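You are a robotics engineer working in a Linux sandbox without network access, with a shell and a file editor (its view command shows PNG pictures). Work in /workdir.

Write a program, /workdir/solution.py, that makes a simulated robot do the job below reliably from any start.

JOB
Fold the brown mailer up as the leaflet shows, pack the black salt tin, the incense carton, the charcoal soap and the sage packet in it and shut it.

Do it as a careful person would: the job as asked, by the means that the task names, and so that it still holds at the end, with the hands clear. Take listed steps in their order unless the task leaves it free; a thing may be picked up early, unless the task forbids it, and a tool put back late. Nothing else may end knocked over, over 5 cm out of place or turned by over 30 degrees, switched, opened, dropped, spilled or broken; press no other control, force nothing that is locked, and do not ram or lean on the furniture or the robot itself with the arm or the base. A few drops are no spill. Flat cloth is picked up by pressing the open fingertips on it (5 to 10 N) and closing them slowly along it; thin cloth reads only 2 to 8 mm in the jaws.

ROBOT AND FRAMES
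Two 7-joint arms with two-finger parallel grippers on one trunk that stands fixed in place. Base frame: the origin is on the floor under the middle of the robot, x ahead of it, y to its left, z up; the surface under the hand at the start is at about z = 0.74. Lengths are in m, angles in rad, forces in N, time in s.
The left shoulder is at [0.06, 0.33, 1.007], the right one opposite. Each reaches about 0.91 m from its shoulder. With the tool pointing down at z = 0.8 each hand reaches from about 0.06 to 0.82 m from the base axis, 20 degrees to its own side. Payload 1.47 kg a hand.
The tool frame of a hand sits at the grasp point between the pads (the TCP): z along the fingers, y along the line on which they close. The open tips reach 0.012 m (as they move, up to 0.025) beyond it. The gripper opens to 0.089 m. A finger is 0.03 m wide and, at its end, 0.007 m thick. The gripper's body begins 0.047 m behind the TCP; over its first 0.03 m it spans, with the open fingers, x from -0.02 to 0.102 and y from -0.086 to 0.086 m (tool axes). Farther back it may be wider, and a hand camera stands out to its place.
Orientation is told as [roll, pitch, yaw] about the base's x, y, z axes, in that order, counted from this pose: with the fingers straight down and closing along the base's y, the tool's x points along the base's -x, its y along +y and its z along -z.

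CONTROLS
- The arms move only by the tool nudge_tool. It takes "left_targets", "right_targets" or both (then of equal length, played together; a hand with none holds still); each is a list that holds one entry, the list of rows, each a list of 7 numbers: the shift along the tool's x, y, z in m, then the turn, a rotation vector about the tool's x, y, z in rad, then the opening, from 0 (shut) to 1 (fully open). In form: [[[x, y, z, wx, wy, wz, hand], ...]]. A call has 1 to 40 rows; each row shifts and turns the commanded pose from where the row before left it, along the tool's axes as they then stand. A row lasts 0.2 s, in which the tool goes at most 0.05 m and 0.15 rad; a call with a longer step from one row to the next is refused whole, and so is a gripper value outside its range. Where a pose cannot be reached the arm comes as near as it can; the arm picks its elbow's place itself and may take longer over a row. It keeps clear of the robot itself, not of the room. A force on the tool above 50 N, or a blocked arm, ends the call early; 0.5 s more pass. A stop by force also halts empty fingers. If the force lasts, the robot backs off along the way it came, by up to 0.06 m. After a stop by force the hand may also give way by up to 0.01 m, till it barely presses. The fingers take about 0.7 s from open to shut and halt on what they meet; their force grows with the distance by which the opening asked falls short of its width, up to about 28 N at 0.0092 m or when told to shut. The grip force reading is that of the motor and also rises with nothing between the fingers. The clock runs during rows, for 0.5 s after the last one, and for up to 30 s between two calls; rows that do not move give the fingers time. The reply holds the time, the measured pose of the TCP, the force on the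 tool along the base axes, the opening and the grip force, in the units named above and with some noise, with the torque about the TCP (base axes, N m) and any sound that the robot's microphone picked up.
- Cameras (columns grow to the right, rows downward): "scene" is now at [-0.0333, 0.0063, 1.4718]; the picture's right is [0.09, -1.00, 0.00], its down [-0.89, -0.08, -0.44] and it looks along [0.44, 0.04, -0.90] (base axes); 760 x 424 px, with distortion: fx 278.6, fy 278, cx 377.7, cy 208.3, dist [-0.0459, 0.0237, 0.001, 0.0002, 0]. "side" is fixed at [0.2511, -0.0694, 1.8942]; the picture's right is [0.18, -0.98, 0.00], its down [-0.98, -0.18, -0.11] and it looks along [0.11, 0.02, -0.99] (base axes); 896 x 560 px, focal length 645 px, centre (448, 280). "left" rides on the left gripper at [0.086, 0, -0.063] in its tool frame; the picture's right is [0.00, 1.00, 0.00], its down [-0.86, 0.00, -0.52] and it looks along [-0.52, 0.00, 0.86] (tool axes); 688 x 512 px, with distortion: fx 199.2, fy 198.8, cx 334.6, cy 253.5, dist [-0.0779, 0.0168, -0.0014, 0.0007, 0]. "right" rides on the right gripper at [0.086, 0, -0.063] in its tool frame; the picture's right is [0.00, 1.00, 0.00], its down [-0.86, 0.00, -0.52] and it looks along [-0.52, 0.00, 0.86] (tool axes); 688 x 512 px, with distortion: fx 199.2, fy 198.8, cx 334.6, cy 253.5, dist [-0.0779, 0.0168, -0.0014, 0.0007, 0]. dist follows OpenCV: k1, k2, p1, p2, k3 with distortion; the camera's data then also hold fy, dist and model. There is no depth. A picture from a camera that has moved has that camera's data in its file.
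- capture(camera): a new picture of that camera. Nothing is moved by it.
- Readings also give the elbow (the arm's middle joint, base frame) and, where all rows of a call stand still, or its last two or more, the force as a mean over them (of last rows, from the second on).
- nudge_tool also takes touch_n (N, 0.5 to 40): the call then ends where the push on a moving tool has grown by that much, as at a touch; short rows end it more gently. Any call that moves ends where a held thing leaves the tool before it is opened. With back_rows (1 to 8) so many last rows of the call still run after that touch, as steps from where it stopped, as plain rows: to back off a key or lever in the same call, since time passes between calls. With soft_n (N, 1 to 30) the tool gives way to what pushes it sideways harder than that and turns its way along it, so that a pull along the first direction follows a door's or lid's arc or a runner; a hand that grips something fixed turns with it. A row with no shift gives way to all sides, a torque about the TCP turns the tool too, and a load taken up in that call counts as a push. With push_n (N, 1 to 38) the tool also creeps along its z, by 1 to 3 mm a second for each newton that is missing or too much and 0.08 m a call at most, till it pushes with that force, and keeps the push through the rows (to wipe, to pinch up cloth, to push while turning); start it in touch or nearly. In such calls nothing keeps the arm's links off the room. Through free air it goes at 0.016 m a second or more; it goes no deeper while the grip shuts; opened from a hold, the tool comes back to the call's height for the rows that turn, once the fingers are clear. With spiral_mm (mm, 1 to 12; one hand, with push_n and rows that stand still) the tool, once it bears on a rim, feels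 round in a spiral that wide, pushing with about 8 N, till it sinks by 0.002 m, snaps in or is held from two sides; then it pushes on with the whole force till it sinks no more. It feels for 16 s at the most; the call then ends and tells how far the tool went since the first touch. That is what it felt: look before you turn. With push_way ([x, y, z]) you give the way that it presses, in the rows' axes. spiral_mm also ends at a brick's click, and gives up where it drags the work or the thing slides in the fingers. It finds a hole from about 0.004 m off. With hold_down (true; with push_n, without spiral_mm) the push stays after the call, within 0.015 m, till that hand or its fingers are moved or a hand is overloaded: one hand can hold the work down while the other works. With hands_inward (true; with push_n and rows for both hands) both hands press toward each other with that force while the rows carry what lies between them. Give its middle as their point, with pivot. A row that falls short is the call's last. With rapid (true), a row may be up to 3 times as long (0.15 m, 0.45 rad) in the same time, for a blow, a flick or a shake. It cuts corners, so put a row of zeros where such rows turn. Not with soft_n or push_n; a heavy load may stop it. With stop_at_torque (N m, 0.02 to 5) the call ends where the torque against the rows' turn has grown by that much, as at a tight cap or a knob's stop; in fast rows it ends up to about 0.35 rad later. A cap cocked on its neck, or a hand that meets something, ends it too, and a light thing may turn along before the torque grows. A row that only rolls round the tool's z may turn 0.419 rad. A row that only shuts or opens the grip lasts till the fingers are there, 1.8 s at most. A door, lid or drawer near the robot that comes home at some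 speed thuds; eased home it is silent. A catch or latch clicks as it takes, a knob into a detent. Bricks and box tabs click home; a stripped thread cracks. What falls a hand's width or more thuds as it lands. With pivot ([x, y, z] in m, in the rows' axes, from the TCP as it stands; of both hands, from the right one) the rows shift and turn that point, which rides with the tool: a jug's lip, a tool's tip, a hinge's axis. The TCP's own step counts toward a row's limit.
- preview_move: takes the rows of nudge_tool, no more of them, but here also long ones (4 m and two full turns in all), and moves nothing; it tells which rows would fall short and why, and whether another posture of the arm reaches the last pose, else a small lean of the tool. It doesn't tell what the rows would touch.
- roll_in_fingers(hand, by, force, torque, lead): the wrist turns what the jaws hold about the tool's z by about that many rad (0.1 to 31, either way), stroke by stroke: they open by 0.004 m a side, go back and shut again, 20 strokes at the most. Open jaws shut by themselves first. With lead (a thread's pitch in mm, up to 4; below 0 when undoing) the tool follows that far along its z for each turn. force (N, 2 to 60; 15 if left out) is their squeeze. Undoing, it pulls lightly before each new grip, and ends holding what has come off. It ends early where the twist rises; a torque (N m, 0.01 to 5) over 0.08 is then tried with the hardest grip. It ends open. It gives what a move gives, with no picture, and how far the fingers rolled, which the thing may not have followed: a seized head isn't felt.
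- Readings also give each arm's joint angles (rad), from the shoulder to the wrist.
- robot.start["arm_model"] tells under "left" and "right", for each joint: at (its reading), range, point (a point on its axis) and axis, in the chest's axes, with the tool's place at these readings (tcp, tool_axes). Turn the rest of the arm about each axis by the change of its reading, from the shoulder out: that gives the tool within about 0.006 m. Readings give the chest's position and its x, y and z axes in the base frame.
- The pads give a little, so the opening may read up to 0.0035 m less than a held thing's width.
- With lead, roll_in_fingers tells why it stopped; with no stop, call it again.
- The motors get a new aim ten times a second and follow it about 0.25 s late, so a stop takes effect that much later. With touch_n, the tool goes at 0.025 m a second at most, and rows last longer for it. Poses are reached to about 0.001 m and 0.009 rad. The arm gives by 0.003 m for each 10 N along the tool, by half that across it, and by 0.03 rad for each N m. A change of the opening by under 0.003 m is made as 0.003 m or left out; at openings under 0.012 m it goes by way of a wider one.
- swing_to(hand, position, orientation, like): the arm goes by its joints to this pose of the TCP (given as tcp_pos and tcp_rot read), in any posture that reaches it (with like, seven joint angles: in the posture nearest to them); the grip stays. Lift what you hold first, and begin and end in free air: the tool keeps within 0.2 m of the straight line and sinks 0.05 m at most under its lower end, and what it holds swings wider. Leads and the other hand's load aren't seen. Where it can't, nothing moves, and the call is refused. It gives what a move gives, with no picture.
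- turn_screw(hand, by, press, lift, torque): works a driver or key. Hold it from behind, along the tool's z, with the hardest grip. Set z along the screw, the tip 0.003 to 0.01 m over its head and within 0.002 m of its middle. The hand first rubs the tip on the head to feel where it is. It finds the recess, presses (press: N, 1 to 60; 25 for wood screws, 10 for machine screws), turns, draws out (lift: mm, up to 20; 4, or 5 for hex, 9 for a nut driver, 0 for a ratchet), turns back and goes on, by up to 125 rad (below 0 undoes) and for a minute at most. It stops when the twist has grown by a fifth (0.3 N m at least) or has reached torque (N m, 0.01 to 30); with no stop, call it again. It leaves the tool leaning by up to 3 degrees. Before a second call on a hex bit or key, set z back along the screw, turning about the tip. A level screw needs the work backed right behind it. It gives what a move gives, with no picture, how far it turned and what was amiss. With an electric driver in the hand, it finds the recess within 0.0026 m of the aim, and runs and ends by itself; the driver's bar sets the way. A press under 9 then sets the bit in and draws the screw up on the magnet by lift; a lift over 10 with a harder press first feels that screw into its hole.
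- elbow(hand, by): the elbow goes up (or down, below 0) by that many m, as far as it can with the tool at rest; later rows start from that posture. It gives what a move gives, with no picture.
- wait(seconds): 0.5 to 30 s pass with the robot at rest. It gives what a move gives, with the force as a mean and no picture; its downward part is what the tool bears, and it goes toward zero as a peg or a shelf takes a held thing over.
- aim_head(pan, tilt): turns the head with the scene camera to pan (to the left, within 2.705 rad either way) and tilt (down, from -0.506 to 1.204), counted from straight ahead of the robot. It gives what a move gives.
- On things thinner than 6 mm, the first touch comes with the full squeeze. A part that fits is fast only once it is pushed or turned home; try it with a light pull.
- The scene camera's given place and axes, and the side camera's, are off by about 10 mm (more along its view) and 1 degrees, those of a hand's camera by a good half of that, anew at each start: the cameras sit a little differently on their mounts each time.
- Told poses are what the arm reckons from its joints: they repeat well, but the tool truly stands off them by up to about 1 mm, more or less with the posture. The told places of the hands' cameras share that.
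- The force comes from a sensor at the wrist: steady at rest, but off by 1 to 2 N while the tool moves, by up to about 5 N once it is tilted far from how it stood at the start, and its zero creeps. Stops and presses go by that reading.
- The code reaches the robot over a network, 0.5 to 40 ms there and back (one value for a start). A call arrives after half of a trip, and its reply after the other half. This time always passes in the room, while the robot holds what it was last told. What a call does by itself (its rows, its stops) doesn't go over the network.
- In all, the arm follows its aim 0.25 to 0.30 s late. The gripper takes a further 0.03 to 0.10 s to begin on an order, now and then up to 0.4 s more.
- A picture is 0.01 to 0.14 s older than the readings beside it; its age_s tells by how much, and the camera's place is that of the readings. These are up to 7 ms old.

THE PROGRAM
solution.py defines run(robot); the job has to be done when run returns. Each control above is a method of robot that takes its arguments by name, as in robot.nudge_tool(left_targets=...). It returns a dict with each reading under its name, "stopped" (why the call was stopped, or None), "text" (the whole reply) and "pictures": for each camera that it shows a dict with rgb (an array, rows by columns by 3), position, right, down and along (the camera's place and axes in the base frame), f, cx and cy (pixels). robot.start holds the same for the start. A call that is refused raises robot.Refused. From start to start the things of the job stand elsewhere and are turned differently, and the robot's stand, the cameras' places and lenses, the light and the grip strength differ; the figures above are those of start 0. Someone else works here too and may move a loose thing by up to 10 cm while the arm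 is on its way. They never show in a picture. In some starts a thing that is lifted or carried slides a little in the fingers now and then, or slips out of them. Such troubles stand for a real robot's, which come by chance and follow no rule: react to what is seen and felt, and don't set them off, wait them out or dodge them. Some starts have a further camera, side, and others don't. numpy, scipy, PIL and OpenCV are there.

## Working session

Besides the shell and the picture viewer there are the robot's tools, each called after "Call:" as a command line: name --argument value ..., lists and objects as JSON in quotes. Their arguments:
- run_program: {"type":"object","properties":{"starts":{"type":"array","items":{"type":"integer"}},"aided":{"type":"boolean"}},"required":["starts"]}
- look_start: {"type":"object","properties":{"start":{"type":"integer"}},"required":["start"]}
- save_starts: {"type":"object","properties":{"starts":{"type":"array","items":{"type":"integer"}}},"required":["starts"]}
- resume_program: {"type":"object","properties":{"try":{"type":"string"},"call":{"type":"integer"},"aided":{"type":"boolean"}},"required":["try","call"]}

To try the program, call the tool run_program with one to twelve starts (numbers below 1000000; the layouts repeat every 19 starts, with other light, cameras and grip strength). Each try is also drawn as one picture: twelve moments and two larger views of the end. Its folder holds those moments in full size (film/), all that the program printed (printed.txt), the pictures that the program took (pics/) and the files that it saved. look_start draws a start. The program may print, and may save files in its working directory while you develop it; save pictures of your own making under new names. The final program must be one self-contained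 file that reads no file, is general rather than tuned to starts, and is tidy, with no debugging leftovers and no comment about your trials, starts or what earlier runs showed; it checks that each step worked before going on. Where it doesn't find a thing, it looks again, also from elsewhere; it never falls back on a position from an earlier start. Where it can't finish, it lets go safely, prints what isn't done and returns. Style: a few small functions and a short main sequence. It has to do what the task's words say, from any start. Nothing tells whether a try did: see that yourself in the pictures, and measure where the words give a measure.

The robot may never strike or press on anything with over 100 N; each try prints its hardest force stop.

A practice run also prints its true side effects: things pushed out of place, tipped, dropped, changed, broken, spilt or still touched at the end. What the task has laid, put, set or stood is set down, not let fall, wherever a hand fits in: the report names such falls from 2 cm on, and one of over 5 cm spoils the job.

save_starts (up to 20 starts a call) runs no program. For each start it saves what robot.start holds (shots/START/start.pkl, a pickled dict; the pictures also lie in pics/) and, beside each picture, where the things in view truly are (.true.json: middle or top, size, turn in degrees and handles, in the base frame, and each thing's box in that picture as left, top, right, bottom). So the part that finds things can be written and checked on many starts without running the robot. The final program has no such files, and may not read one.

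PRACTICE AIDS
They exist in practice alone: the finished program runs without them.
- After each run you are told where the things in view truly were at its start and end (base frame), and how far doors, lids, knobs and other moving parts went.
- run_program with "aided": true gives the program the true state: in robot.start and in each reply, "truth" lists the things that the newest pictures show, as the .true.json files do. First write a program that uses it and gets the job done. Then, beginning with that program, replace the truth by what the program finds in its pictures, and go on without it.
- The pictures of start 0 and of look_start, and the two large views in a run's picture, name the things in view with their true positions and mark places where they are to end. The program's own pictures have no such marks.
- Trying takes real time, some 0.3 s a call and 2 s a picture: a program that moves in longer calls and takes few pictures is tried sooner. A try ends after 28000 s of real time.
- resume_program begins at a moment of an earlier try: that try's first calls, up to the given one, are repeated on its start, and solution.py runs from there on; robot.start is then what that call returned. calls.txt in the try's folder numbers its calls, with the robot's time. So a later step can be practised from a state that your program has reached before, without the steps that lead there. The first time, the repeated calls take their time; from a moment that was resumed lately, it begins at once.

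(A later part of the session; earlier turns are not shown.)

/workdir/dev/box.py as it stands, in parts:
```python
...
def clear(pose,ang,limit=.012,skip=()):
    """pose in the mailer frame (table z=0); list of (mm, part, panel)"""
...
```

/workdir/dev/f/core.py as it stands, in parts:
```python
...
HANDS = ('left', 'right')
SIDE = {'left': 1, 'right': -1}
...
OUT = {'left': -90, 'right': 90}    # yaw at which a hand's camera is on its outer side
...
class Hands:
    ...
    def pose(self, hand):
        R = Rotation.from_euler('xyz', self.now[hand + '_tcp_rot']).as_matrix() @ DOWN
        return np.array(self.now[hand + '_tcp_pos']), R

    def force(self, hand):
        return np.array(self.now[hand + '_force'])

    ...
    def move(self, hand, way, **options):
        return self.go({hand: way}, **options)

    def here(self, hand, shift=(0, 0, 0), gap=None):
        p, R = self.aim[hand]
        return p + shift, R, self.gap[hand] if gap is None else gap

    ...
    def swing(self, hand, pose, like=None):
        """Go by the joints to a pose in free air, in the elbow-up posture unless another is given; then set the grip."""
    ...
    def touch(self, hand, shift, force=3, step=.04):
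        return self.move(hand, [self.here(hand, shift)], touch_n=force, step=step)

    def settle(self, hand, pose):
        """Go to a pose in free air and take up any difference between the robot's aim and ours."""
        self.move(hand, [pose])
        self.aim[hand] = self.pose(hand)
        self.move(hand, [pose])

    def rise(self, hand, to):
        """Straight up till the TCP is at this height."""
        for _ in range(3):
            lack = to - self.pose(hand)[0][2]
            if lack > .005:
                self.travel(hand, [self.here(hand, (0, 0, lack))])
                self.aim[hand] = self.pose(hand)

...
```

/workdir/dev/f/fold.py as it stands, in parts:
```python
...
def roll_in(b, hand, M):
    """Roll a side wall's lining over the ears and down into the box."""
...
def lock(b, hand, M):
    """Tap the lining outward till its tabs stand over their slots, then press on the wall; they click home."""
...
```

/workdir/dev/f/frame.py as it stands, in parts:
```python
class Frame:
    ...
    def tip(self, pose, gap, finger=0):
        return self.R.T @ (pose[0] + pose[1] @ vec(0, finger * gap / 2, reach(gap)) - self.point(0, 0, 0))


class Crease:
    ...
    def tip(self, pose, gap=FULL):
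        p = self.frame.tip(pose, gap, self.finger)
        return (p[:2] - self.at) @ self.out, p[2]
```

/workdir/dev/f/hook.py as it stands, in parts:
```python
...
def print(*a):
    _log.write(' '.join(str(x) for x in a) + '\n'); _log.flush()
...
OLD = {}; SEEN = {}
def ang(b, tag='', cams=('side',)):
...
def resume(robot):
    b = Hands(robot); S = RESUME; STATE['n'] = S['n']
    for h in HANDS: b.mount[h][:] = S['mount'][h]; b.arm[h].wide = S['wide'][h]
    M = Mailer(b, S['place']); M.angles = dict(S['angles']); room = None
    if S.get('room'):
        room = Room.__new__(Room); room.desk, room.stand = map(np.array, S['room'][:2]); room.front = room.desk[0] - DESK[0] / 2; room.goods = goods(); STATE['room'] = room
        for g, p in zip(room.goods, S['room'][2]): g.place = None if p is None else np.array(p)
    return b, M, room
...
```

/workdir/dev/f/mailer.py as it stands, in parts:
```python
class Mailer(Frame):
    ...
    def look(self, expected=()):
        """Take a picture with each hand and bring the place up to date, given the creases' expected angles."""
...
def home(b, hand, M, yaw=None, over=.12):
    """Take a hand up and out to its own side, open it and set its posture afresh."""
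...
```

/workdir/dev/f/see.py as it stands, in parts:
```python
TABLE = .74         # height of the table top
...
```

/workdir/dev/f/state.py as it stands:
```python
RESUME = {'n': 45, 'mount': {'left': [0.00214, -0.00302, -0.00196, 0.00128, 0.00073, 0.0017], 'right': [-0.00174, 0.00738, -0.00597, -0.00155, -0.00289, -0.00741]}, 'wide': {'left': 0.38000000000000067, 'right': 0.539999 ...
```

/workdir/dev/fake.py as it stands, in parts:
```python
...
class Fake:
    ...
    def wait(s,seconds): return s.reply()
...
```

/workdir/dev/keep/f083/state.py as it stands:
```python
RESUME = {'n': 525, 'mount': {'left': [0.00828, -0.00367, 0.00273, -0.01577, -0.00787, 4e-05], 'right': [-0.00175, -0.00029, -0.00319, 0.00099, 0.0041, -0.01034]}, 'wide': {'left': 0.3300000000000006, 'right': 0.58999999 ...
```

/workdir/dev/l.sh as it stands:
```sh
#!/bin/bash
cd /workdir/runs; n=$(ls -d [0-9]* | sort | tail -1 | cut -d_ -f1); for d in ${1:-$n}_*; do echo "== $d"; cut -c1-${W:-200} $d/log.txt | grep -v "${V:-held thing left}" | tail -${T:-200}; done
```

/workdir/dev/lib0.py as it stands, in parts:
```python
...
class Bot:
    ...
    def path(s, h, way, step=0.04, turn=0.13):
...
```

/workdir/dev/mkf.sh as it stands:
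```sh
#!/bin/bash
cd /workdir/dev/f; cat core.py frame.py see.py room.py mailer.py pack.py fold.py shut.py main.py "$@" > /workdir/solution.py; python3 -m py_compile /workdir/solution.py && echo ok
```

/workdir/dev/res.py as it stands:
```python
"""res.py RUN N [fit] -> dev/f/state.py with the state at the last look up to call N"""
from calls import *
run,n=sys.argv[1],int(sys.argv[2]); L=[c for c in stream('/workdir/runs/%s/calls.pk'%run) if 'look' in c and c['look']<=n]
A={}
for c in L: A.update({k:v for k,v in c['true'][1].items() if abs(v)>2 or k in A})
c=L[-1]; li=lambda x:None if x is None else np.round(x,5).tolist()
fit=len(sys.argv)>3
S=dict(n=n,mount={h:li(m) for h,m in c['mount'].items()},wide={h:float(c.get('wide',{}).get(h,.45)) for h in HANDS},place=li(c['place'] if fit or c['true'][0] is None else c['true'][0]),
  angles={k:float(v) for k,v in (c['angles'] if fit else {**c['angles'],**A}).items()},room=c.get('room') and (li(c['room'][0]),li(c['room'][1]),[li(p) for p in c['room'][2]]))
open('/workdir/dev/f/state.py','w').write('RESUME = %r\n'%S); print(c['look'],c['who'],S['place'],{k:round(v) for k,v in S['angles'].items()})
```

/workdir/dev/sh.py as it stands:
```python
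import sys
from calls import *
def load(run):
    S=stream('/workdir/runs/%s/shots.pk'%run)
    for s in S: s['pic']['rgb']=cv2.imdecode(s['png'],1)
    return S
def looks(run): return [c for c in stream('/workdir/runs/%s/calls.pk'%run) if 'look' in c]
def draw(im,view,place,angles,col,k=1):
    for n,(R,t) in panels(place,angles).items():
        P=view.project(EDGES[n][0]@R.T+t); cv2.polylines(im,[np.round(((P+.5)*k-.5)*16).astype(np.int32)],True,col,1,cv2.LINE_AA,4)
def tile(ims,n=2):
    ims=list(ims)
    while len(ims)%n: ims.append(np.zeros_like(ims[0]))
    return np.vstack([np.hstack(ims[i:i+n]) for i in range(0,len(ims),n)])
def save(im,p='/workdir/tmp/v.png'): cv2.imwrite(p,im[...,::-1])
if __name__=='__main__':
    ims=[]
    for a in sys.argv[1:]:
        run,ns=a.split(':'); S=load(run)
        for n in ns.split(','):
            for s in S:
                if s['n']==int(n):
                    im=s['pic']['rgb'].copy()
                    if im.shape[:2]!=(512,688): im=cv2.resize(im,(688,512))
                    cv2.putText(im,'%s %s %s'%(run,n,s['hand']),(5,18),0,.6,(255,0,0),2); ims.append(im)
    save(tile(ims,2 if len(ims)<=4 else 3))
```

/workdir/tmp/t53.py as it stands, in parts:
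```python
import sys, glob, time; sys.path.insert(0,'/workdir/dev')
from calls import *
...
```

```bash
cd /workdir; dev/py dev/res.py 088_start18 437 fit; sed -n 436,439p runs/088_start18/calls.txt
cat > dev/f/e.py <<'E'
def ears(b, hand, M, v0, v1, push=11):
    def at(deg, dz, v=None):
        a = np.radians(deg)
        return M.pose((0, SIDE[hand] * (v or np.interp(deg, (18, 41), (v0, v1))), .0665 * np.cos(a) + dz), OUT[hand], (-2, 0), 2 * (.0503 - .0665 * np.sin(a)))
    b.move(hand, [at(18, .1, .07), at(18, .03, .07), at(18, .02)])
    b.settle(hand, at(18, .014))
    b.touch(hand, (0, 0, -.025), 3)
    dz = b.pose(hand)[0][2] - at(18, 0)[0][2]
    for deg in (18, 18, 22, 26, 30, 34, 38, 41):
        dz -= np.clip(push - b.force(hand)[2], -5, 6) * .0004
        b.move(hand, [at(deg, dz)] * 3)
        ang(b, '%d dz%.1f F%s' % (deg, dz * 1e3, b.force(hand)), ('right', 'side'))
    b.move(hand, [b.here(hand)] * 6, push_n=14, hold_down=True)
    ang(b, 'held %s F%s' % (M.tip(b.pose(hand), b.gap[hand]), b.force(hand)), ('right', 'left', 'side'))
def run(robot):
    b, M, room = resume(robot)
    ang(b, 'start', ('right', 'left', 'side'))
    ears(b, 'right', M, .091, .091)
E
dev/mkf.sh hook.py state.py e.py
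```

```text
436  [0.39101, 0.03632, 2.17945] {'front': 77, 'back': 75, 'tuck': 9, 'lid': 3, 'left back ear': 82, 'left front ear': 82, 'right back ear': 82, 'right front ear': 82, 'left wall': 47, 'left rim': 8, 'left lining': 17, 'right wall': 47, 'right rim': 8, 'right lining': 17}
436 671.3 s capture
437 672.2 s capture
438 675.0 s nudge_tool
439 675.7 s nudge_tool
ok
```

Call:
resume_program --try "088_start18" --call 437 --aided true

```text
start 18: the program ran to its end; ended at 689 s after 35 calls; force stops 0; side effects: order box right front ear is still touched; order box right back ear is still touched; order box right dust is still touched; picture: runs/089_start18/film.png
truly, at the start (base frame, m): brown mailer middle [0.451, -0.02, 0.741], turned 9.0 degrees; black salt tin middle [0.319, 0.408, 0.749], turned -38.0 degrees; brown mailer inside top [0.45, -0.017, 0.743], turned 9.0 degrees; incense carton middle [0.613, 0.301, 0.749], turned 115.0 degrees; charcoal soap middle [0.501, -0.288, 0.749], turned -106.0 degrees; sage packet middle [0.375, -0.418, 0.749], turned -110.0 degrees; brown mailer front wall middle [0.464, -0.107, 0.741], turned to 0.0 degrees (shut 90.0, open 0.0); brown mailer left front ear middle [0.35, -0.124, 0.741], turned to -0.0 degrees (shut 90.0, open 0.0); brown mailer right front ear middle [0.578, -0.089, 0.741], turned to -0.0 degrees (shut 90.0, open 0.0); brown mailer left outer wall middle [0.327, -0.039, 0.741], turned to -0.0 degrees (shut 90.0, open 0.0); brown mailer left lid wing middle [0.321, 0.136, 0.741], turned to 0.0 degrees (shut 90.0, open 0.0); brown mailer lid middle [0.425, 0.152, 0.741], turned to -0.0 degrees (shut 90.0, open 0.0); brown mailer back wall middle [0.438, 0.067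, 0.741], turned to -0.0 degrees (shut 90.0, open 0.0); brown mailer left wall top middle [0.293, -0.045, 0.741], turned to -0.0 degrees (shut 90.0, open 0.0); brown mailer left back ear middle [0.324, 0.048, 0.741], turned to 0.0 degrees (shut 90.0, open 0.0); brown mailer tuck flap middle [0.412, 0.234, 0.741], turned to -0.0 degrees (shut 90.0, open 0.0)
truly, at the end (base frame, m): brown mailer middle [0.392, 0.036, 0.742], turned -88.0 degrees; black salt tin middle [0.381, 0.437, 0.75], turned -34.0 degrees; brown mailer inside top [0.396, 0.036, 0.743], turned -88.0 degrees; incense carton middle [0.651, 0.328, 0.749], turned 117.0 degrees; charcoal soap middle [0.471, -0.359, 0.749], turned -116.0 degrees; sage packet middle [0.375, -0.418, 0.749], turned -110.0 degrees; brown mailer right back ear middle [0.428, -0.056, 0.772], turned to 82.6 degrees (shut 90.0, open 0.0); brown mailer right front ear middle [0.365, -0.058, 0.772], turned to 83.0 degrees (shut 90.0, open 0.0); brown mailer right outer wall middle [0.397, -0.086, 0.754], turned to 23.2 degrees (shut 90.0, open 0.0); brown mailer right lid wing middle [0.453, -0.067, 0.86], turned to -0.5 degrees (shut 90.0, open 0.0); brown mailer right wall top middle [0.399, -0.118, 0.768], turned to 7.5 degrees (shut 90.0, open 0.0); brown mailer right inner wall middle [0.4, -0.142, 0.793], turned to 17.2 degrees (shut 90.0, open 0.0); brown mailer back wall middle [0.449, 0.038, 0.773], turned to 90.1 degrees (shut 90.0, open 0.0); brown mailer front wall middle [0.336, 0.033, 0.773], turned to 90.3 degrees (shut 90.0, open 0.0); brown mailer lid middle [0.448, 0.038, 0.859], turned to -0.1 degrees (shut 90.0, open 0.0); brown mailer tuck flap middle [0.443, 0.038, 0.942], turned to 10.4 degrees (shut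 90.0, open 0.0)
truly, parts that move: brown mailer front wall turns from 90 (shut) to 0 (open) degrees: 0 at the start, 0 to 140.2 on the way, 90.3 at the end; brown mailer left front ear turns from 90 (shut) to 0 (open) degrees: -0 at the start, -10.9 to 126.4 on the way, 81.7 at the end; brown mailer right front ear turns from 90 (shut) to 0 (open) degrees: -0 at the start, -10.9 to 125 on the way, 83 at the end; brown mailer left outer wall turns from 90 (shut) to 0 (open) degrees: -0 at the start, -0 to 91.1 on the way, 46.4 at the end; brown mailer left lid wing turns from 90 (shut) to 0 (open) degrees: 0 at the start, -0.5 to 0.1 on the way, -0.5 at the end; brown mailer lid turns from 90 (shut) to 0 (open) degrees: -0 at the start, -1 to 15.9 on the way, -0.1 at the end; brown mailer back wall turns from 90 (shut) to 0 (open) degrees: -0 at the start, -0 to 90.1 on the way, 90.1 at the end; brown mailer left wall top turns from 90 (shut) to 0 (open) degrees: -0 at the start, -0.2 to 19.3 on the way, 8.2 at the end
```

```bash
cd /workdir; W=200 dev/l.sh
```

```text
== 089_start18
440 start [0.392 0.036 2.   ] front=75.0 lfe=81.7 ll=17.8 lr=8.2 lw=46.4 rfe=81.4 rl=17.6 rr=7.8 rw=46.9
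447 18 dz-1.3 F[0.4 0.3 3.2]  back=71.2 front=77.8 lid=3.6 rbe=80.2
450 18 dz-3.7 F[ 0.8 -0.2  3.8]  front=80.2
453 22 dz-6.1 F[-0.3  0.2  6.4]  back=76.7 front=85.8 rbe=81.1 rfe=82.7
456 26 dz-8.0 F[-1.   0.1  7.3]  back=83.1 front=87.9 rw=40.8 tuck=10.5
459 30 dz-9.4 F[-0.4 -1.   9.6]  back=86.5 lid=-1.0
462 34 dz-10.0 F[-0.6  0.7  9.1]  back=87.6 front=89.3 lid=0.5 rbe=82.8 rfe=83.9 rw=35.5
465 38 dz-10.8 F[-0.5  0.3 10.3]  back=88.8 rfe=83.2 rw=32.2
468 41 dz-11.0 F[-0.8 -1.  12.5]  back=89.7 front=89.9 lid=0.7 rw=26.0
472 held [ 0.003 -0.089  0.045] F[-1.3 -0.1 14.2]  lid=-0.1 rw=23.2
```

```bash
cd /workdir; cat > dev/f/e.py <<'E'
def ears(b, hand, M, degs, push=11, last=14, du=0):
    def at(deg, dz, v=.091):
        a = np.radians(deg)
        return M.pose((du, SIDE[hand] * v, .0665 * np.cos(a) + dz), OUT[hand], (-2, 0), 2 * (.0503 - .0665 * np.sin(a)))
    b.move(hand, [at(degs[0], .1, .07), at(degs[0], .03, .07), at(degs[0], .02)])
    b.settle(hand, at(degs[0], .014))
    b.touch(hand, (0, 0, -.025), 3)
    dz = b.pose(hand)[0][2] - at(degs[0], 0)[0][2]; s = ''
    for deg in degs:
        dz -= np.clip(push - b.force(hand)[2], -5, 6) * .0004
        b.move(hand, [at(deg, dz)] * 3)
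        s += ' %d:%.0f/%.0f' % (deg, M.tip(b.pose(hand), b.gap[hand])[2] * 1e3, b.force(hand)[2])
    b.move(hand, [b.here(hand)] * 6, push_n=last, hold_down=True)
    print(s); OLD.clear()
    ang(b, 'held %s o%.1f F%s' % (M.tip(b.pose(hand), b.gap[hand]) * 1e3, b.now[hand + '_opening'] * 1e3, b.force(hand)), ('right', 'left', 'side'))
    b.robot.wait(seconds=10)
    ang(b, 'later %s F%s' % (M.tip(b.pose(hand), b.gap[hand]) * 1e3, b.force(hand)), ('right', 'left', 'side'))
    b.rise(hand, TABLE + .15); b.robot.wait(seconds=5)
    ang(b, 'off', ('right', 'left', 'side')); M.look()
def run(robot):
    b, M, room = resume(robot)
    ears(b, 'right', M, (18, 18, 22, 26, 29, 32, 34, 35))
    ears(b, 'right', M, (18, 18, 22, 26, 29, 31, 32, 32))
    ears(b, 'right', M, (18, 18, 22, 26, 30, 33, 36, 37))
    ears(b, 'right', M, (16, 16, 20, 24, 28, 31, 34, 35), 13, 18)
    ears(b, 'right', M, (18, 18, 22, 26, 29, 32, 34, 35), du=.003)
    ears(b, 'right', M, (18, 18, 22, 26, 29, 32, 34, 35), du=-.003)
E
dev/mkf.sh hook.py state.py e.py
```

```text
ok
```

Call:
resume_program --try "088_start18" --call 437 --aided true

```text
start 18: the program ran to its end; ended at 897 s after 174 calls; force stops 0; side effects: none; picture: runs/090_start18/film.png
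truly, at the start (base frame, m): brown mailer middle [0.451, -0.02, 0.741], turned 9.0 degrees; black salt tin middle [0.319, 0.408, 0.749], turned -38.0 degrees; brown mailer inside top [0.45, -0.017, 0.743], turned 9.0 degrees; incense carton middle [0.613, 0.301, 0.749], turned 115.0 degrees; charcoal soap middle [0.501, -0.288, 0.749], turned -106.0 degrees; sage packet middle [0.375, -0.418, 0.749], turned -110.0 degrees; brown mailer front wall middle [0.464, -0.107, 0.741], turned to 0.0 degrees (shut 90.0, open 0.0); brown mailer left front ear middle [0.35, -0.124, 0.741], turned to -0.0 degrees (shut 90.0, open 0.0); brown mailer right front ear middle [0.578, -0.089, 0.741], turned to -0.0 degrees (shut 90.0, open 0.0); brown mailer left outer wall middle [0.327, -0.039, 0.741], turned to -0.0 degrees (shut 90.0, open 0.0); brown mailer left lid wing middle [0.321, 0.136, 0.741], turned to 0.0 degrees (shut 90.0, open 0.0); brown mailer lid middle [0.425, 0.152, 0.741], turned to -0.0 degrees (shut 90.0, open 0.0); brown mailer back wall middle [0.438, 0.067, 0.741], turned to -0.0 degrees (shut 90.0, open 0.0); brown mailer left wall top middle [0.293, -0.045, 0.741], turned to -0.0 degrees (shut 90.0, open 0.0); brown mailer left back ear middle [0.324, 0.048, 0.741], turned to 0.0 degrees (shut 90.0, open 0.0); brown mailer tuck flap middle [0.412, 0.234, 0.741], turned to -0.0 degrees (shut 90.0, open 0.0)
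truly, at the end (base frame, m): brown mailer middle [0.402, 0.03, 0.741], turned -82.0 degrees; black salt tin middle [0.381, 0.437, 0.75], turned -34.0 degrees; brown mailer inside top [0.406, 0.031, 0.743], turned -82.0 degrees; incense carton middle [0.651, 0.328, 0.749], turned 117.0 degrees; charcoal soap middle [0.471, -0.359, 0.749], turned -116.0 degrees; sage packet middle [0.375, -0.418, 0.749], turned -110.0 degrees; brown mailer right lid wing middle [0.509, -0.061, 0.854], turned to -0.7 degrees (shut 90.0, open 0.0); brown mailer right front ear middle [0.375, -0.075, 0.776], turned to 64.4 degrees (shut 90.0, open 0.0); brown mailer right back ear middle [0.457, -0.059, 0.778], turned to 76.3 degrees (shut 90.0, open 0.0); brown mailer right inner wall middle [0.426, -0.141, 0.8], turned to 16.9 degrees (shut 90.0, open 0.0); brown mailer right wall top middle [0.423, -0.12, 0.773], turned to 7.3 degrees (shut 90.0, open 0.0); brown mailer right outer wall middle [0.419, -0.09, 0.757], turned to 28.3 degrees (shut 90.0, open 0.0); brown mailer lid middle [0.494, 0.043, 0.854], turned to -0.7 degrees (shut 90.0, open 0.0); brown mailer front wall middle [0.339, 0.021, 0.772], turned to 75.8 degrees (shut 90.0, open 0.0); brown mailer tuck flap middle [0.515, 0.046, 0.933], turned to 10.1 degrees (shut 90.0, open 0.0); brown mailer back wall middle [0.468, 0.039, 0.772], turned to 72.5 degrees (shut 90.0, open 0.0)
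truly, parts that move: brown mailer front wall turns from 90 (shut) to 0 (open) degrees: 0 at the start, 0 to 89.3 on the way, 75.8 at the end; brown mailer left front ear turns from 90 (shut) to 0 (open) degrees: -0 at the start, -0 to 81.7 on the way, 81.7 at the end; brown mailer right front ear turns from 90 (shut) to 0 (open) degrees: -0 at the start, -0 to 83.1 on the way, 64.4 at the end; brown mailer left outer wall turns from 90 (shut) to 0 (open) degrees: -0 at the start, -0 to 46.4 on the way, 46.4 at the end; brown mailer left lid wing turns from 90 (shut) to 0 (open) degrees: 0 at the start, -0.5 to 0 on the way, -0.5 at the end; brown mailer lid turns from 90 (shut) to 0 (open) degrees: -0 at the start, -6.1 to 3.6 on the way, -0.7 at the end; brown mailer back wall turns from 90 (shut) to 0 (open) degrees: -0 at the start, -0 to 90.1 on the way, 72.5 at the end; brown mailer left wall top turns from 90 (shut) to 0 (open) degrees: -0 at the start, -0 to 8.2 on the way, 8.2 at the end
```

```bash
cd /workdir; W=200 dev/l.sh | sed 's/ l[a-z]*=[-0-9.]*//g; s/ r[lrg]=[-0-9.]*//g; s/tuck=[-0-9.]*//' | grep -v " e\["
```

```text
== 090_start18
 18:64/3 18:62/4 22:60/7 26:56/8 29:54/8 32:53/10 34:52/12 35:48/7
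453 held [  2.913 -90.095  46.239] o24.5 F[-1.7  0.4 12.8] [0.392 0.036 2.   ] back=89.6 front=89.3 rbe=83.0 rfe=82.4 rw=28.6 
457 later [  2.913 -90.095  46.239] F[-1.7  0.4 12.8]  back=88.5 rbe=83.7 rfe=83.1 rw=32.4
463 off  back=77.0 front=79.2 rbe=80.3 rfe=80.9 rw=35.7
 18:62/3 18:62/6 22:59/8 26:57/10 29:55/10 31:54/11 32:54/11 32:54/11
482 held [  2.729 -89.752  53.873] o29.5 F[-1.1 -0.5 13.3] [0.392 0.036 2.   ] back=88.2 front=88.0 rbe=82.9 rfe=81.8 rw=34.5 
486 later [  2.729 -89.752  53.873] F[-1.1 -0.5 13.3]  
492 off  back=76.6 front=79.2 rbe=80.3 rfe=80.9 rw=35.7
 18:63/3 18:62/5 22:59/8 26:57/9 30:54/11 33:52/11 36:51/11 37:51/12
511 held [  1.607 -89.744  50.538] o22.0 F[-1.4 -0.4 13.6] [0.392 0.036 2.   ] back=89.0 front=88.8 rbe=82.6 rfe=82.3 rw=31.3 
515 later [  1.607 -89.744  50.538] F[-1.4 -0.4 13.6]  rfe=82.9
521 off  back=76.6 front=79.2 rbe=80.3 rfe=81.4 rw=35.7
 16:63/3 16:62/4 20:60/8 24:58/10 28:53/6 31:49/7 34:45/7 35:43/10
540 held [  3.588 -87.717  41.131] o26.0 F[-1.1 -0.8 18. ] [0.392 0.036 2.   ] back=88.9 front=89.0 rbe=84.2 rfe=82.5 rw=31.1
544 later [  3.588 -87.717  41.131] F[-1.1 -0.8 18. ]  
550 off  back=76.6 front=79.2 rbe=80.3 rfe=80.5 rw=35.7 
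 18:63/4 18:61/6 22:59/8 26:55/8 29:53/8 32:51/10 34:49/11 35:49/10
569 held [  5.633 -88.198  48.424] o24.8 F[-1.4  0.5 13.3] [0.392 0.036 2.   ] back=88.2 front=89.3 rbe=85.2 rfe=83.0 rw=30.9 
573 later [  5.633 -88.198  48.424] F[-1.4  0.5 13.3] [0.4   0.033 6.   ] back=76.5 front=77.3 rbe=78.3 rfe=68.5 rw=36.0
579 off  
 18:63/3 18:61/4 22:58/6 26:55/6 29:52/8 32:50/9 34:48/7 35:44/5
598 held [ -2.866 -91.251  19.512] o23.6 F[-0.5  0.5  0.7] [0.403 0.032 8.   ] back=76.6 front=78.6 rbe=76.6 rfe=64.4 rw=28.5
602 later [ -2.866 -91.251  19.512] F[-0.5  0.5  0.7]  back=75.2 rw=19.4
608 off [0.402 0.03  8.   ] back=72.5 front=75.8 rw=28.3 
```

```bash
cd /workdir; grep "held" runs/090_start18/log.txt | grep -o "o[0-9.]* \|lid=[-0-9.]*\|rg=[-0-9.]*" | tr '\n' ' '; cat > tmp/t54.py <<'E'
import sys; sys.path.insert(0,'/workdir/dev')
from sh import *
S=load('090_start18'); ims=[]
for n in (480,538):
    for s in S:
        if n<=s['n']<=n+1 and s['hand'] in HANDS:
            im=s['pic']['rgb']; im=im[150:450,170:510] if s['hand']=='right' else im[150:450,170:510]
            im=cv2.resize(im,None,fx=2,fy=2,interpolation=cv2.INTER_CUBIC); cv2.putText(im,'%d %s'%(s['n'],s['hand']),(5,18),0,.6,(255,0,0),2); ims.append(im)
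save(tile(ims,2))
E
dev/py tmp/t54.py
```

```text
o24.5  lid=-2.9 o29.5  lid=-5.6 o22.0  lid=-3.7 o26.0  lid=-4.4 rg=-0.7 o24.8  lid=-6.1 rg=-0.7 o23.6  lid=-1.0 rg=-0.7 
```

View /workdir/tmp/v.png

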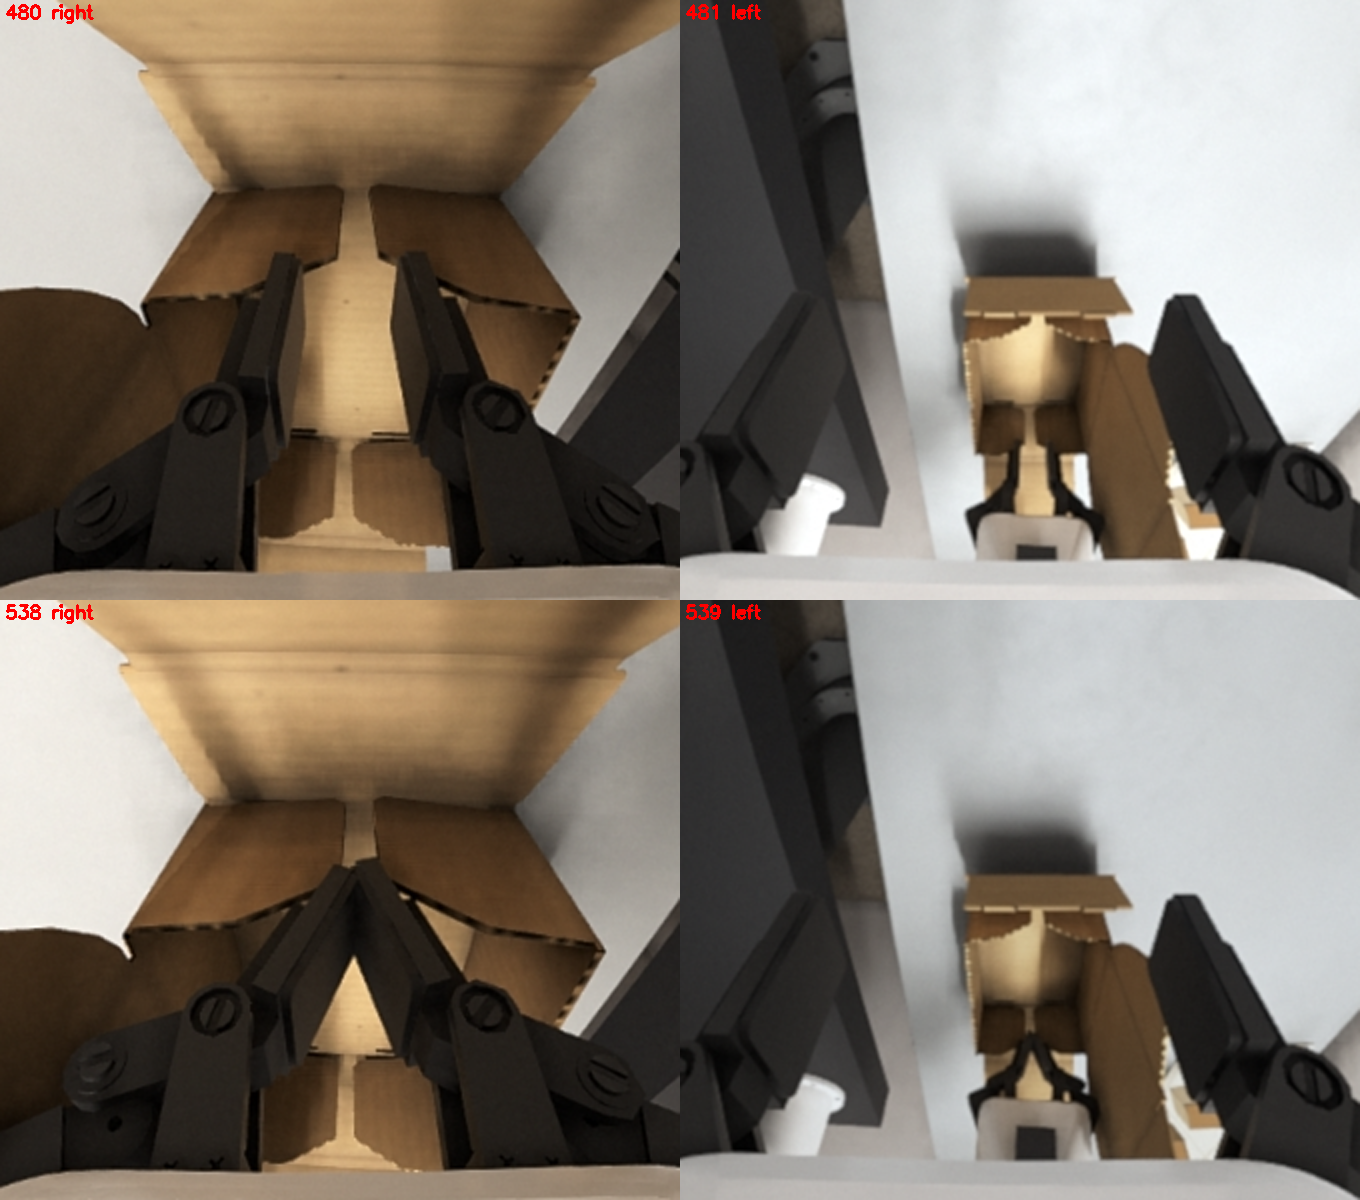

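```bash
cd /workdir
cat > dev/f/e.py <<'E'
def draw_up(b, hand, M, degs=(18, 18, 22, 26, 29, 31, 32), push=10):
    def at(deg, dz, v=.091):
        a = np.radians(deg)
        return M.pose((0, SIDE[hand] * v, .0665 * np.cos(a) + dz), OUT[hand], (-2, 0), 2 * (.0503 - .0665 * np.sin(a)))
    b.move(hand, [at(degs[0], .1, .07), at(degs[0], .03, .07), at(degs[0], .02)])
    b.settle(hand, at(degs[0], .014))
    b.touch(hand, (0, 0, -.025), 3)
    dz = b.pose(hand)[0][2] - at(degs[0], 0)[0][2]; s = ''
    for deg in degs:
        dz -= np.clip(push - b.force(hand)[2], -5, 6) * .0004
        b.move(hand, [at(deg, dz)] * 3)
        s += ' %d:%.0f/%.0f' % (deg, M.tip(b.pose(hand), b.gap[hand])[2] * 1e3, b.force(hand)[2])
    print(s)
def rep(b, M, tag):
    h = 'right'
    ang(b, '%s %s o%.1f g%.0f F%s' % (tag, M.tip(b.pose(h), b.gap[h]) * 1e3, b.now[h + '_opening'] * 1e3, b.now[h + '_gripper_force'], b.force(h)), ('right', 'left', 'side'))
def pinch(b, hand, M, push):
    def at(v, z, gap): return M.pose((0, SIDE[hand] * v, z), 0, (-4, 0), gap)
    b.swing(hand, at(.1, .19, .03))
    b.move(hand, [at(.085, .13, .03), at(.085, .08, .03)])
    b.settle(hand, at(.095, .065, .03)); rep(b, M, 'over')
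    r = b.move(hand, [at(.095, .04, .026), at(.094, .03, .02)], step=.005, touch_n=8); rep(b, M, 'down %s' % r)
    b.move(hand, [at(.091, .03, 0)] * 6); rep(b, M, 'shut')
    b.move(hand, [b.here(hand)] * 8, push_n=push, hold_down=True); rep(b, M, 'push')
def run(robot):
    b, M, room = resume(robot)
    draw_up(b, 'left', M); rep(b, M, 'left')
    pinch(b, 'right', M, 14)
    b.rise('left', TABLE + .1); rep(b, M, 'left off')
    home(b, 'left', M, over=.17); rep(b, M, 'left home')
    b.move('right', [b.here('right')] * 8, push_n=14, hold_down=True); rep(b, M, 'push')
    M.look({'front': 90, 'back': 90, 'lid': 0, 'right wall': 40, 'left wall': 40, 'right front ear': 90, 'right back ear': 90})
    roll_in(b, 'left', M); rep(b, M, 'rolled')
    lock(b, 'left', M); rep(b, M, 'locked')
    b.move('right', [b.here('right', gap=.02)] * 3)
    home(b, 'right', M, over=.17); M.look()
    roll_in(b, 'right', M); lock(b, 'right', M); rep(b, M, 'locked')
E
dev/mkf.sh hook.py state.py e.py
```

```text
ok
```

Call:
resume_program --try "088_start18" --call 437 --aided true

```text
start 18: the program ran to its end; ended at 828 s after 109 calls; force stops 0; side effects: order box right roll is still touched; order box left roll is still touched; picture: runs/091_start18/film.png
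truly, at the start (base frame, m): brown mailer middle [0.451, -0.02, 0.741], turned 9.0 degrees; black salt tin middle [0.319, 0.408, 0.749], turned -38.0 degrees; brown mailer inside top [0.45, -0.017, 0.743], turned 9.0 degrees; incense carton middle [0.613, 0.301, 0.749], turned 115.0 degrees; charcoal soap middle [0.501, -0.288, 0.749], turned -106.0 degrees; sage packet middle [0.375, -0.418, 0.749], turned -110.0 degrees; brown mailer front wall middle [0.464, -0.107, 0.741], turned to 0.0 degrees (shut 90.0, open 0.0); brown mailer left front ear middle [0.35, -0.124, 0.741], turned to -0.0 degrees (shut 90.0, open 0.0); brown mailer right front ear middle [0.578, -0.089, 0.741], turned to -0.0 degrees (shut 90.0, open 0.0); brown mailer left outer wall middle [0.327, -0.039, 0.741], turned to -0.0 degrees (shut 90.0, open 0.0); brown mailer left lid wing middle [0.321, 0.136, 0.741], turned to 0.0 degrees (shut 90.0, open 0.0); brown mailer lid middle [0.425, 0.152, 0.741], turned to -0.0 degrees (shut 90.0, open 0.0); brown mailer back wall middle [0.438, 0.067, 0.741], turned to -0.0 degrees (shut 90.0, open 0.0); brown mailer left wall top middle [0.293, -0.045, 0.741], turned to -0.0 degrees (shut 90.0, open 0.0); brown mailer left back ear middle [0.324, 0.048, 0.741], turned to 0.0 degrees (shut 90.0, open 0.0); brown mailer tuck flap middle [0.412, 0.234, 0.741], turned to -0.0 degrees (shut 90.0, open 0.0)
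truly, at the end (base frame, m): brown mailer middle [0.395, 0.039, 0.741], turned -87.0 degrees; black salt tin middle [0.381, 0.437, 0.75], turned -34.0 degrees; brown mailer inside top [0.399, 0.039, 0.743], turned -87.0 degrees; incense carton middle [0.651, 0.328, 0.749], turned 117.0 degrees; charcoal soap middle [0.471, -0.359, 0.749], turned -116.0 degrees; sage packet middle [0.375, -0.418, 0.749], turned -110.0 degrees; brown mailer left wall top middle [0.391, 0.128, 0.804], turned to 89.9 degrees (shut 90.0, open 0.0); brown mailer right wall top middle [0.399, -0.05, 0.804], turned to 90.7 degrees (shut 90.0, open 0.0); brown mailer right inner wall middle [0.399, -0.048, 0.773], turned to 89.7 degrees (shut 90.0, open 0.0); brown mailer left inner wall middle [0.391, 0.125, 0.773], turned to 89.4 degrees (shut 90.0, open 0.0); brown mailer left outer wall middle [0.391, 0.132, 0.773], turned to 90.3 degrees (shut 90.0, open 0.0); brown mailer right outer wall middle [0.399, -0.054, 0.773], turned to 90.4 degrees (shut 90.0, open 0.0); brown mailer right front ear middle [0.368, -0.052, 0.771], turned to 90.0 degrees (shut 90.0, open 0.0); brown mailer left front ear middle [0.36, 0.127, 0.771], turned to 89.8 degrees (shut 90.0, open 0.0); brown mailer left lid wing middle [0.447, 0.146, 0.86], turned to -0.5 degrees (shut 90.0, open 0.0); brown mailer right lid wing middle [0.456, -0.064, 0.86], turned to -0.5 degrees (shut 90.0, open 0.0)
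truly, parts that move: brown mailer front wall turns from 90 (shut) to 0 (open) degrees: 0 at the start, 0 to 90.5 on the way, 90.5 at the end; brown mailer left front ear turns from 90 (shut) to 0 (open) degrees: -0 at the start, -0 to 90.1 on the way, 89.8 at the end; brown mailer right front ear turns from 90 (shut) to 0 (open) degrees: -0 at the start, -0 to 90.7 on the way, 90 at the end; brown mailer left outer wall turns from 90 (shut) to 0 (open) degrees: -0 at the start, -0 to 90.4 on the way, 90.3 at the end; brown mailer left lid wing turns from 90 (shut) to 0 (open) degrees: 0 at the start, -0.5 to 0 on the way, -0.5 at the end; brown mailer lid turns from 90 (shut) to 0 (open) degrees: -0 at the start, -1.2 to 3.6 on the way, 2.2 at the end; brown mailer back wall turns from 90 (shut) to 0 (open) degrees: -0 at the start, -0 to 87.9 on the way, 87.9 at the end; brown mailer left wall top turns from 90 (shut) to 0 (open) degrees: -0 at the start, -0 to 98 on the way, 89.9 at the end
```

```bash
cd /workdir; W=250 dev/l.sh
```

```text
== 091_start18
 18:63/3 18:62/5 22:59/6 26:56/7 29:54/8 31:53/10 32:50/6
451 left [ -26.745 -261.666  200.649] o88.7 g0 F[-0.1  0.6 -0.1] [0.392 0.036 3.   ] back=85.9 front=88.4 lbe=81.2 lfe=82.4 ll=17.4 lr=8.0 lw=34.7 lid=2.4 tuck=10.4
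459 over [ -0.32  -95.89   64.701] o30.1 g0 F[-0.2  0.6 -0.2]  rbe=81.5 rfe=83.9 rl=17.5 rr=7.8 rw=41.8
463 down False [  0.352 -94.612  30.073] o20.1 g0 F[-0.2  0.1  0.3]  
467 shut [  0.277 -91.205  30.588] o3.1 g25 F[-0.4  0.8  2.1]  rbe=89.2 rfe=89.4
471 push [  0.515 -90.211  30.588] o3.1 g26 F[-6.1 -0.9 13.7]  rbe=89.9 rfe=90.0
475 left off [  0.999 -90.606  30.288] o3.1 g25 F[-4.8 -0.8 13.1]  lbe=80.4
481 left home [  1.131 -90.408  30.19 ] o3.1 g25 F[-4.3 -0.3 12.7]  
485 push [  1.231 -90.412  30.09 ] o3.1 g25 F[-4.4 -0.4 12.8]  
487  e[-0.1  4.  -0.7] back=86/90 front=89/90 ll=17/17 rbe=90/90 rfe=90/90 rl=18/17 rr=8/8 rw=42/40
502 rolled [  0.571 -92.185  29.093] o3.1 g25 F[-3.3  1.2 13.8] [0.394 0.038 3.   ] back=87.1 front=90.0 lbe=89.5 lfe=89.5 ll=99.0 lr=80.2 lw=89.6 rbe=89.1 rfe=89.3
  #503 lock: heard: click, click
515 locked [  1.032 -91.856  28.097] o3.1 g25 F[-1.   1.7 13.3]  back=87.7 front=90.6 ll=90.5 lr=88.8 lw=90.4
  SHORT 516  right [ 0.394 -0.056  0.785] [-0.2 -1.5 -9.7] [0.73, 0.187, -0.03, 2.431, -0.091, 0.476, -2.402]
521  e[ 0.2 -0.4 -0.9] lbe=90/90 lfe=90/90 ll=90/90 lr=89/90 lw=90/90 tuck=10/9
  #534 lock: heard: click, click
546 locked [ -7.646 -87.585  65.526] o0.0 g22 F[ 0.  -1.  20.2]  back=89.4 ll=89.4 lr=89.9 rbe=90.0 rfe=90.0 rl=89.7 rr=90.7 rw=90.4
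```

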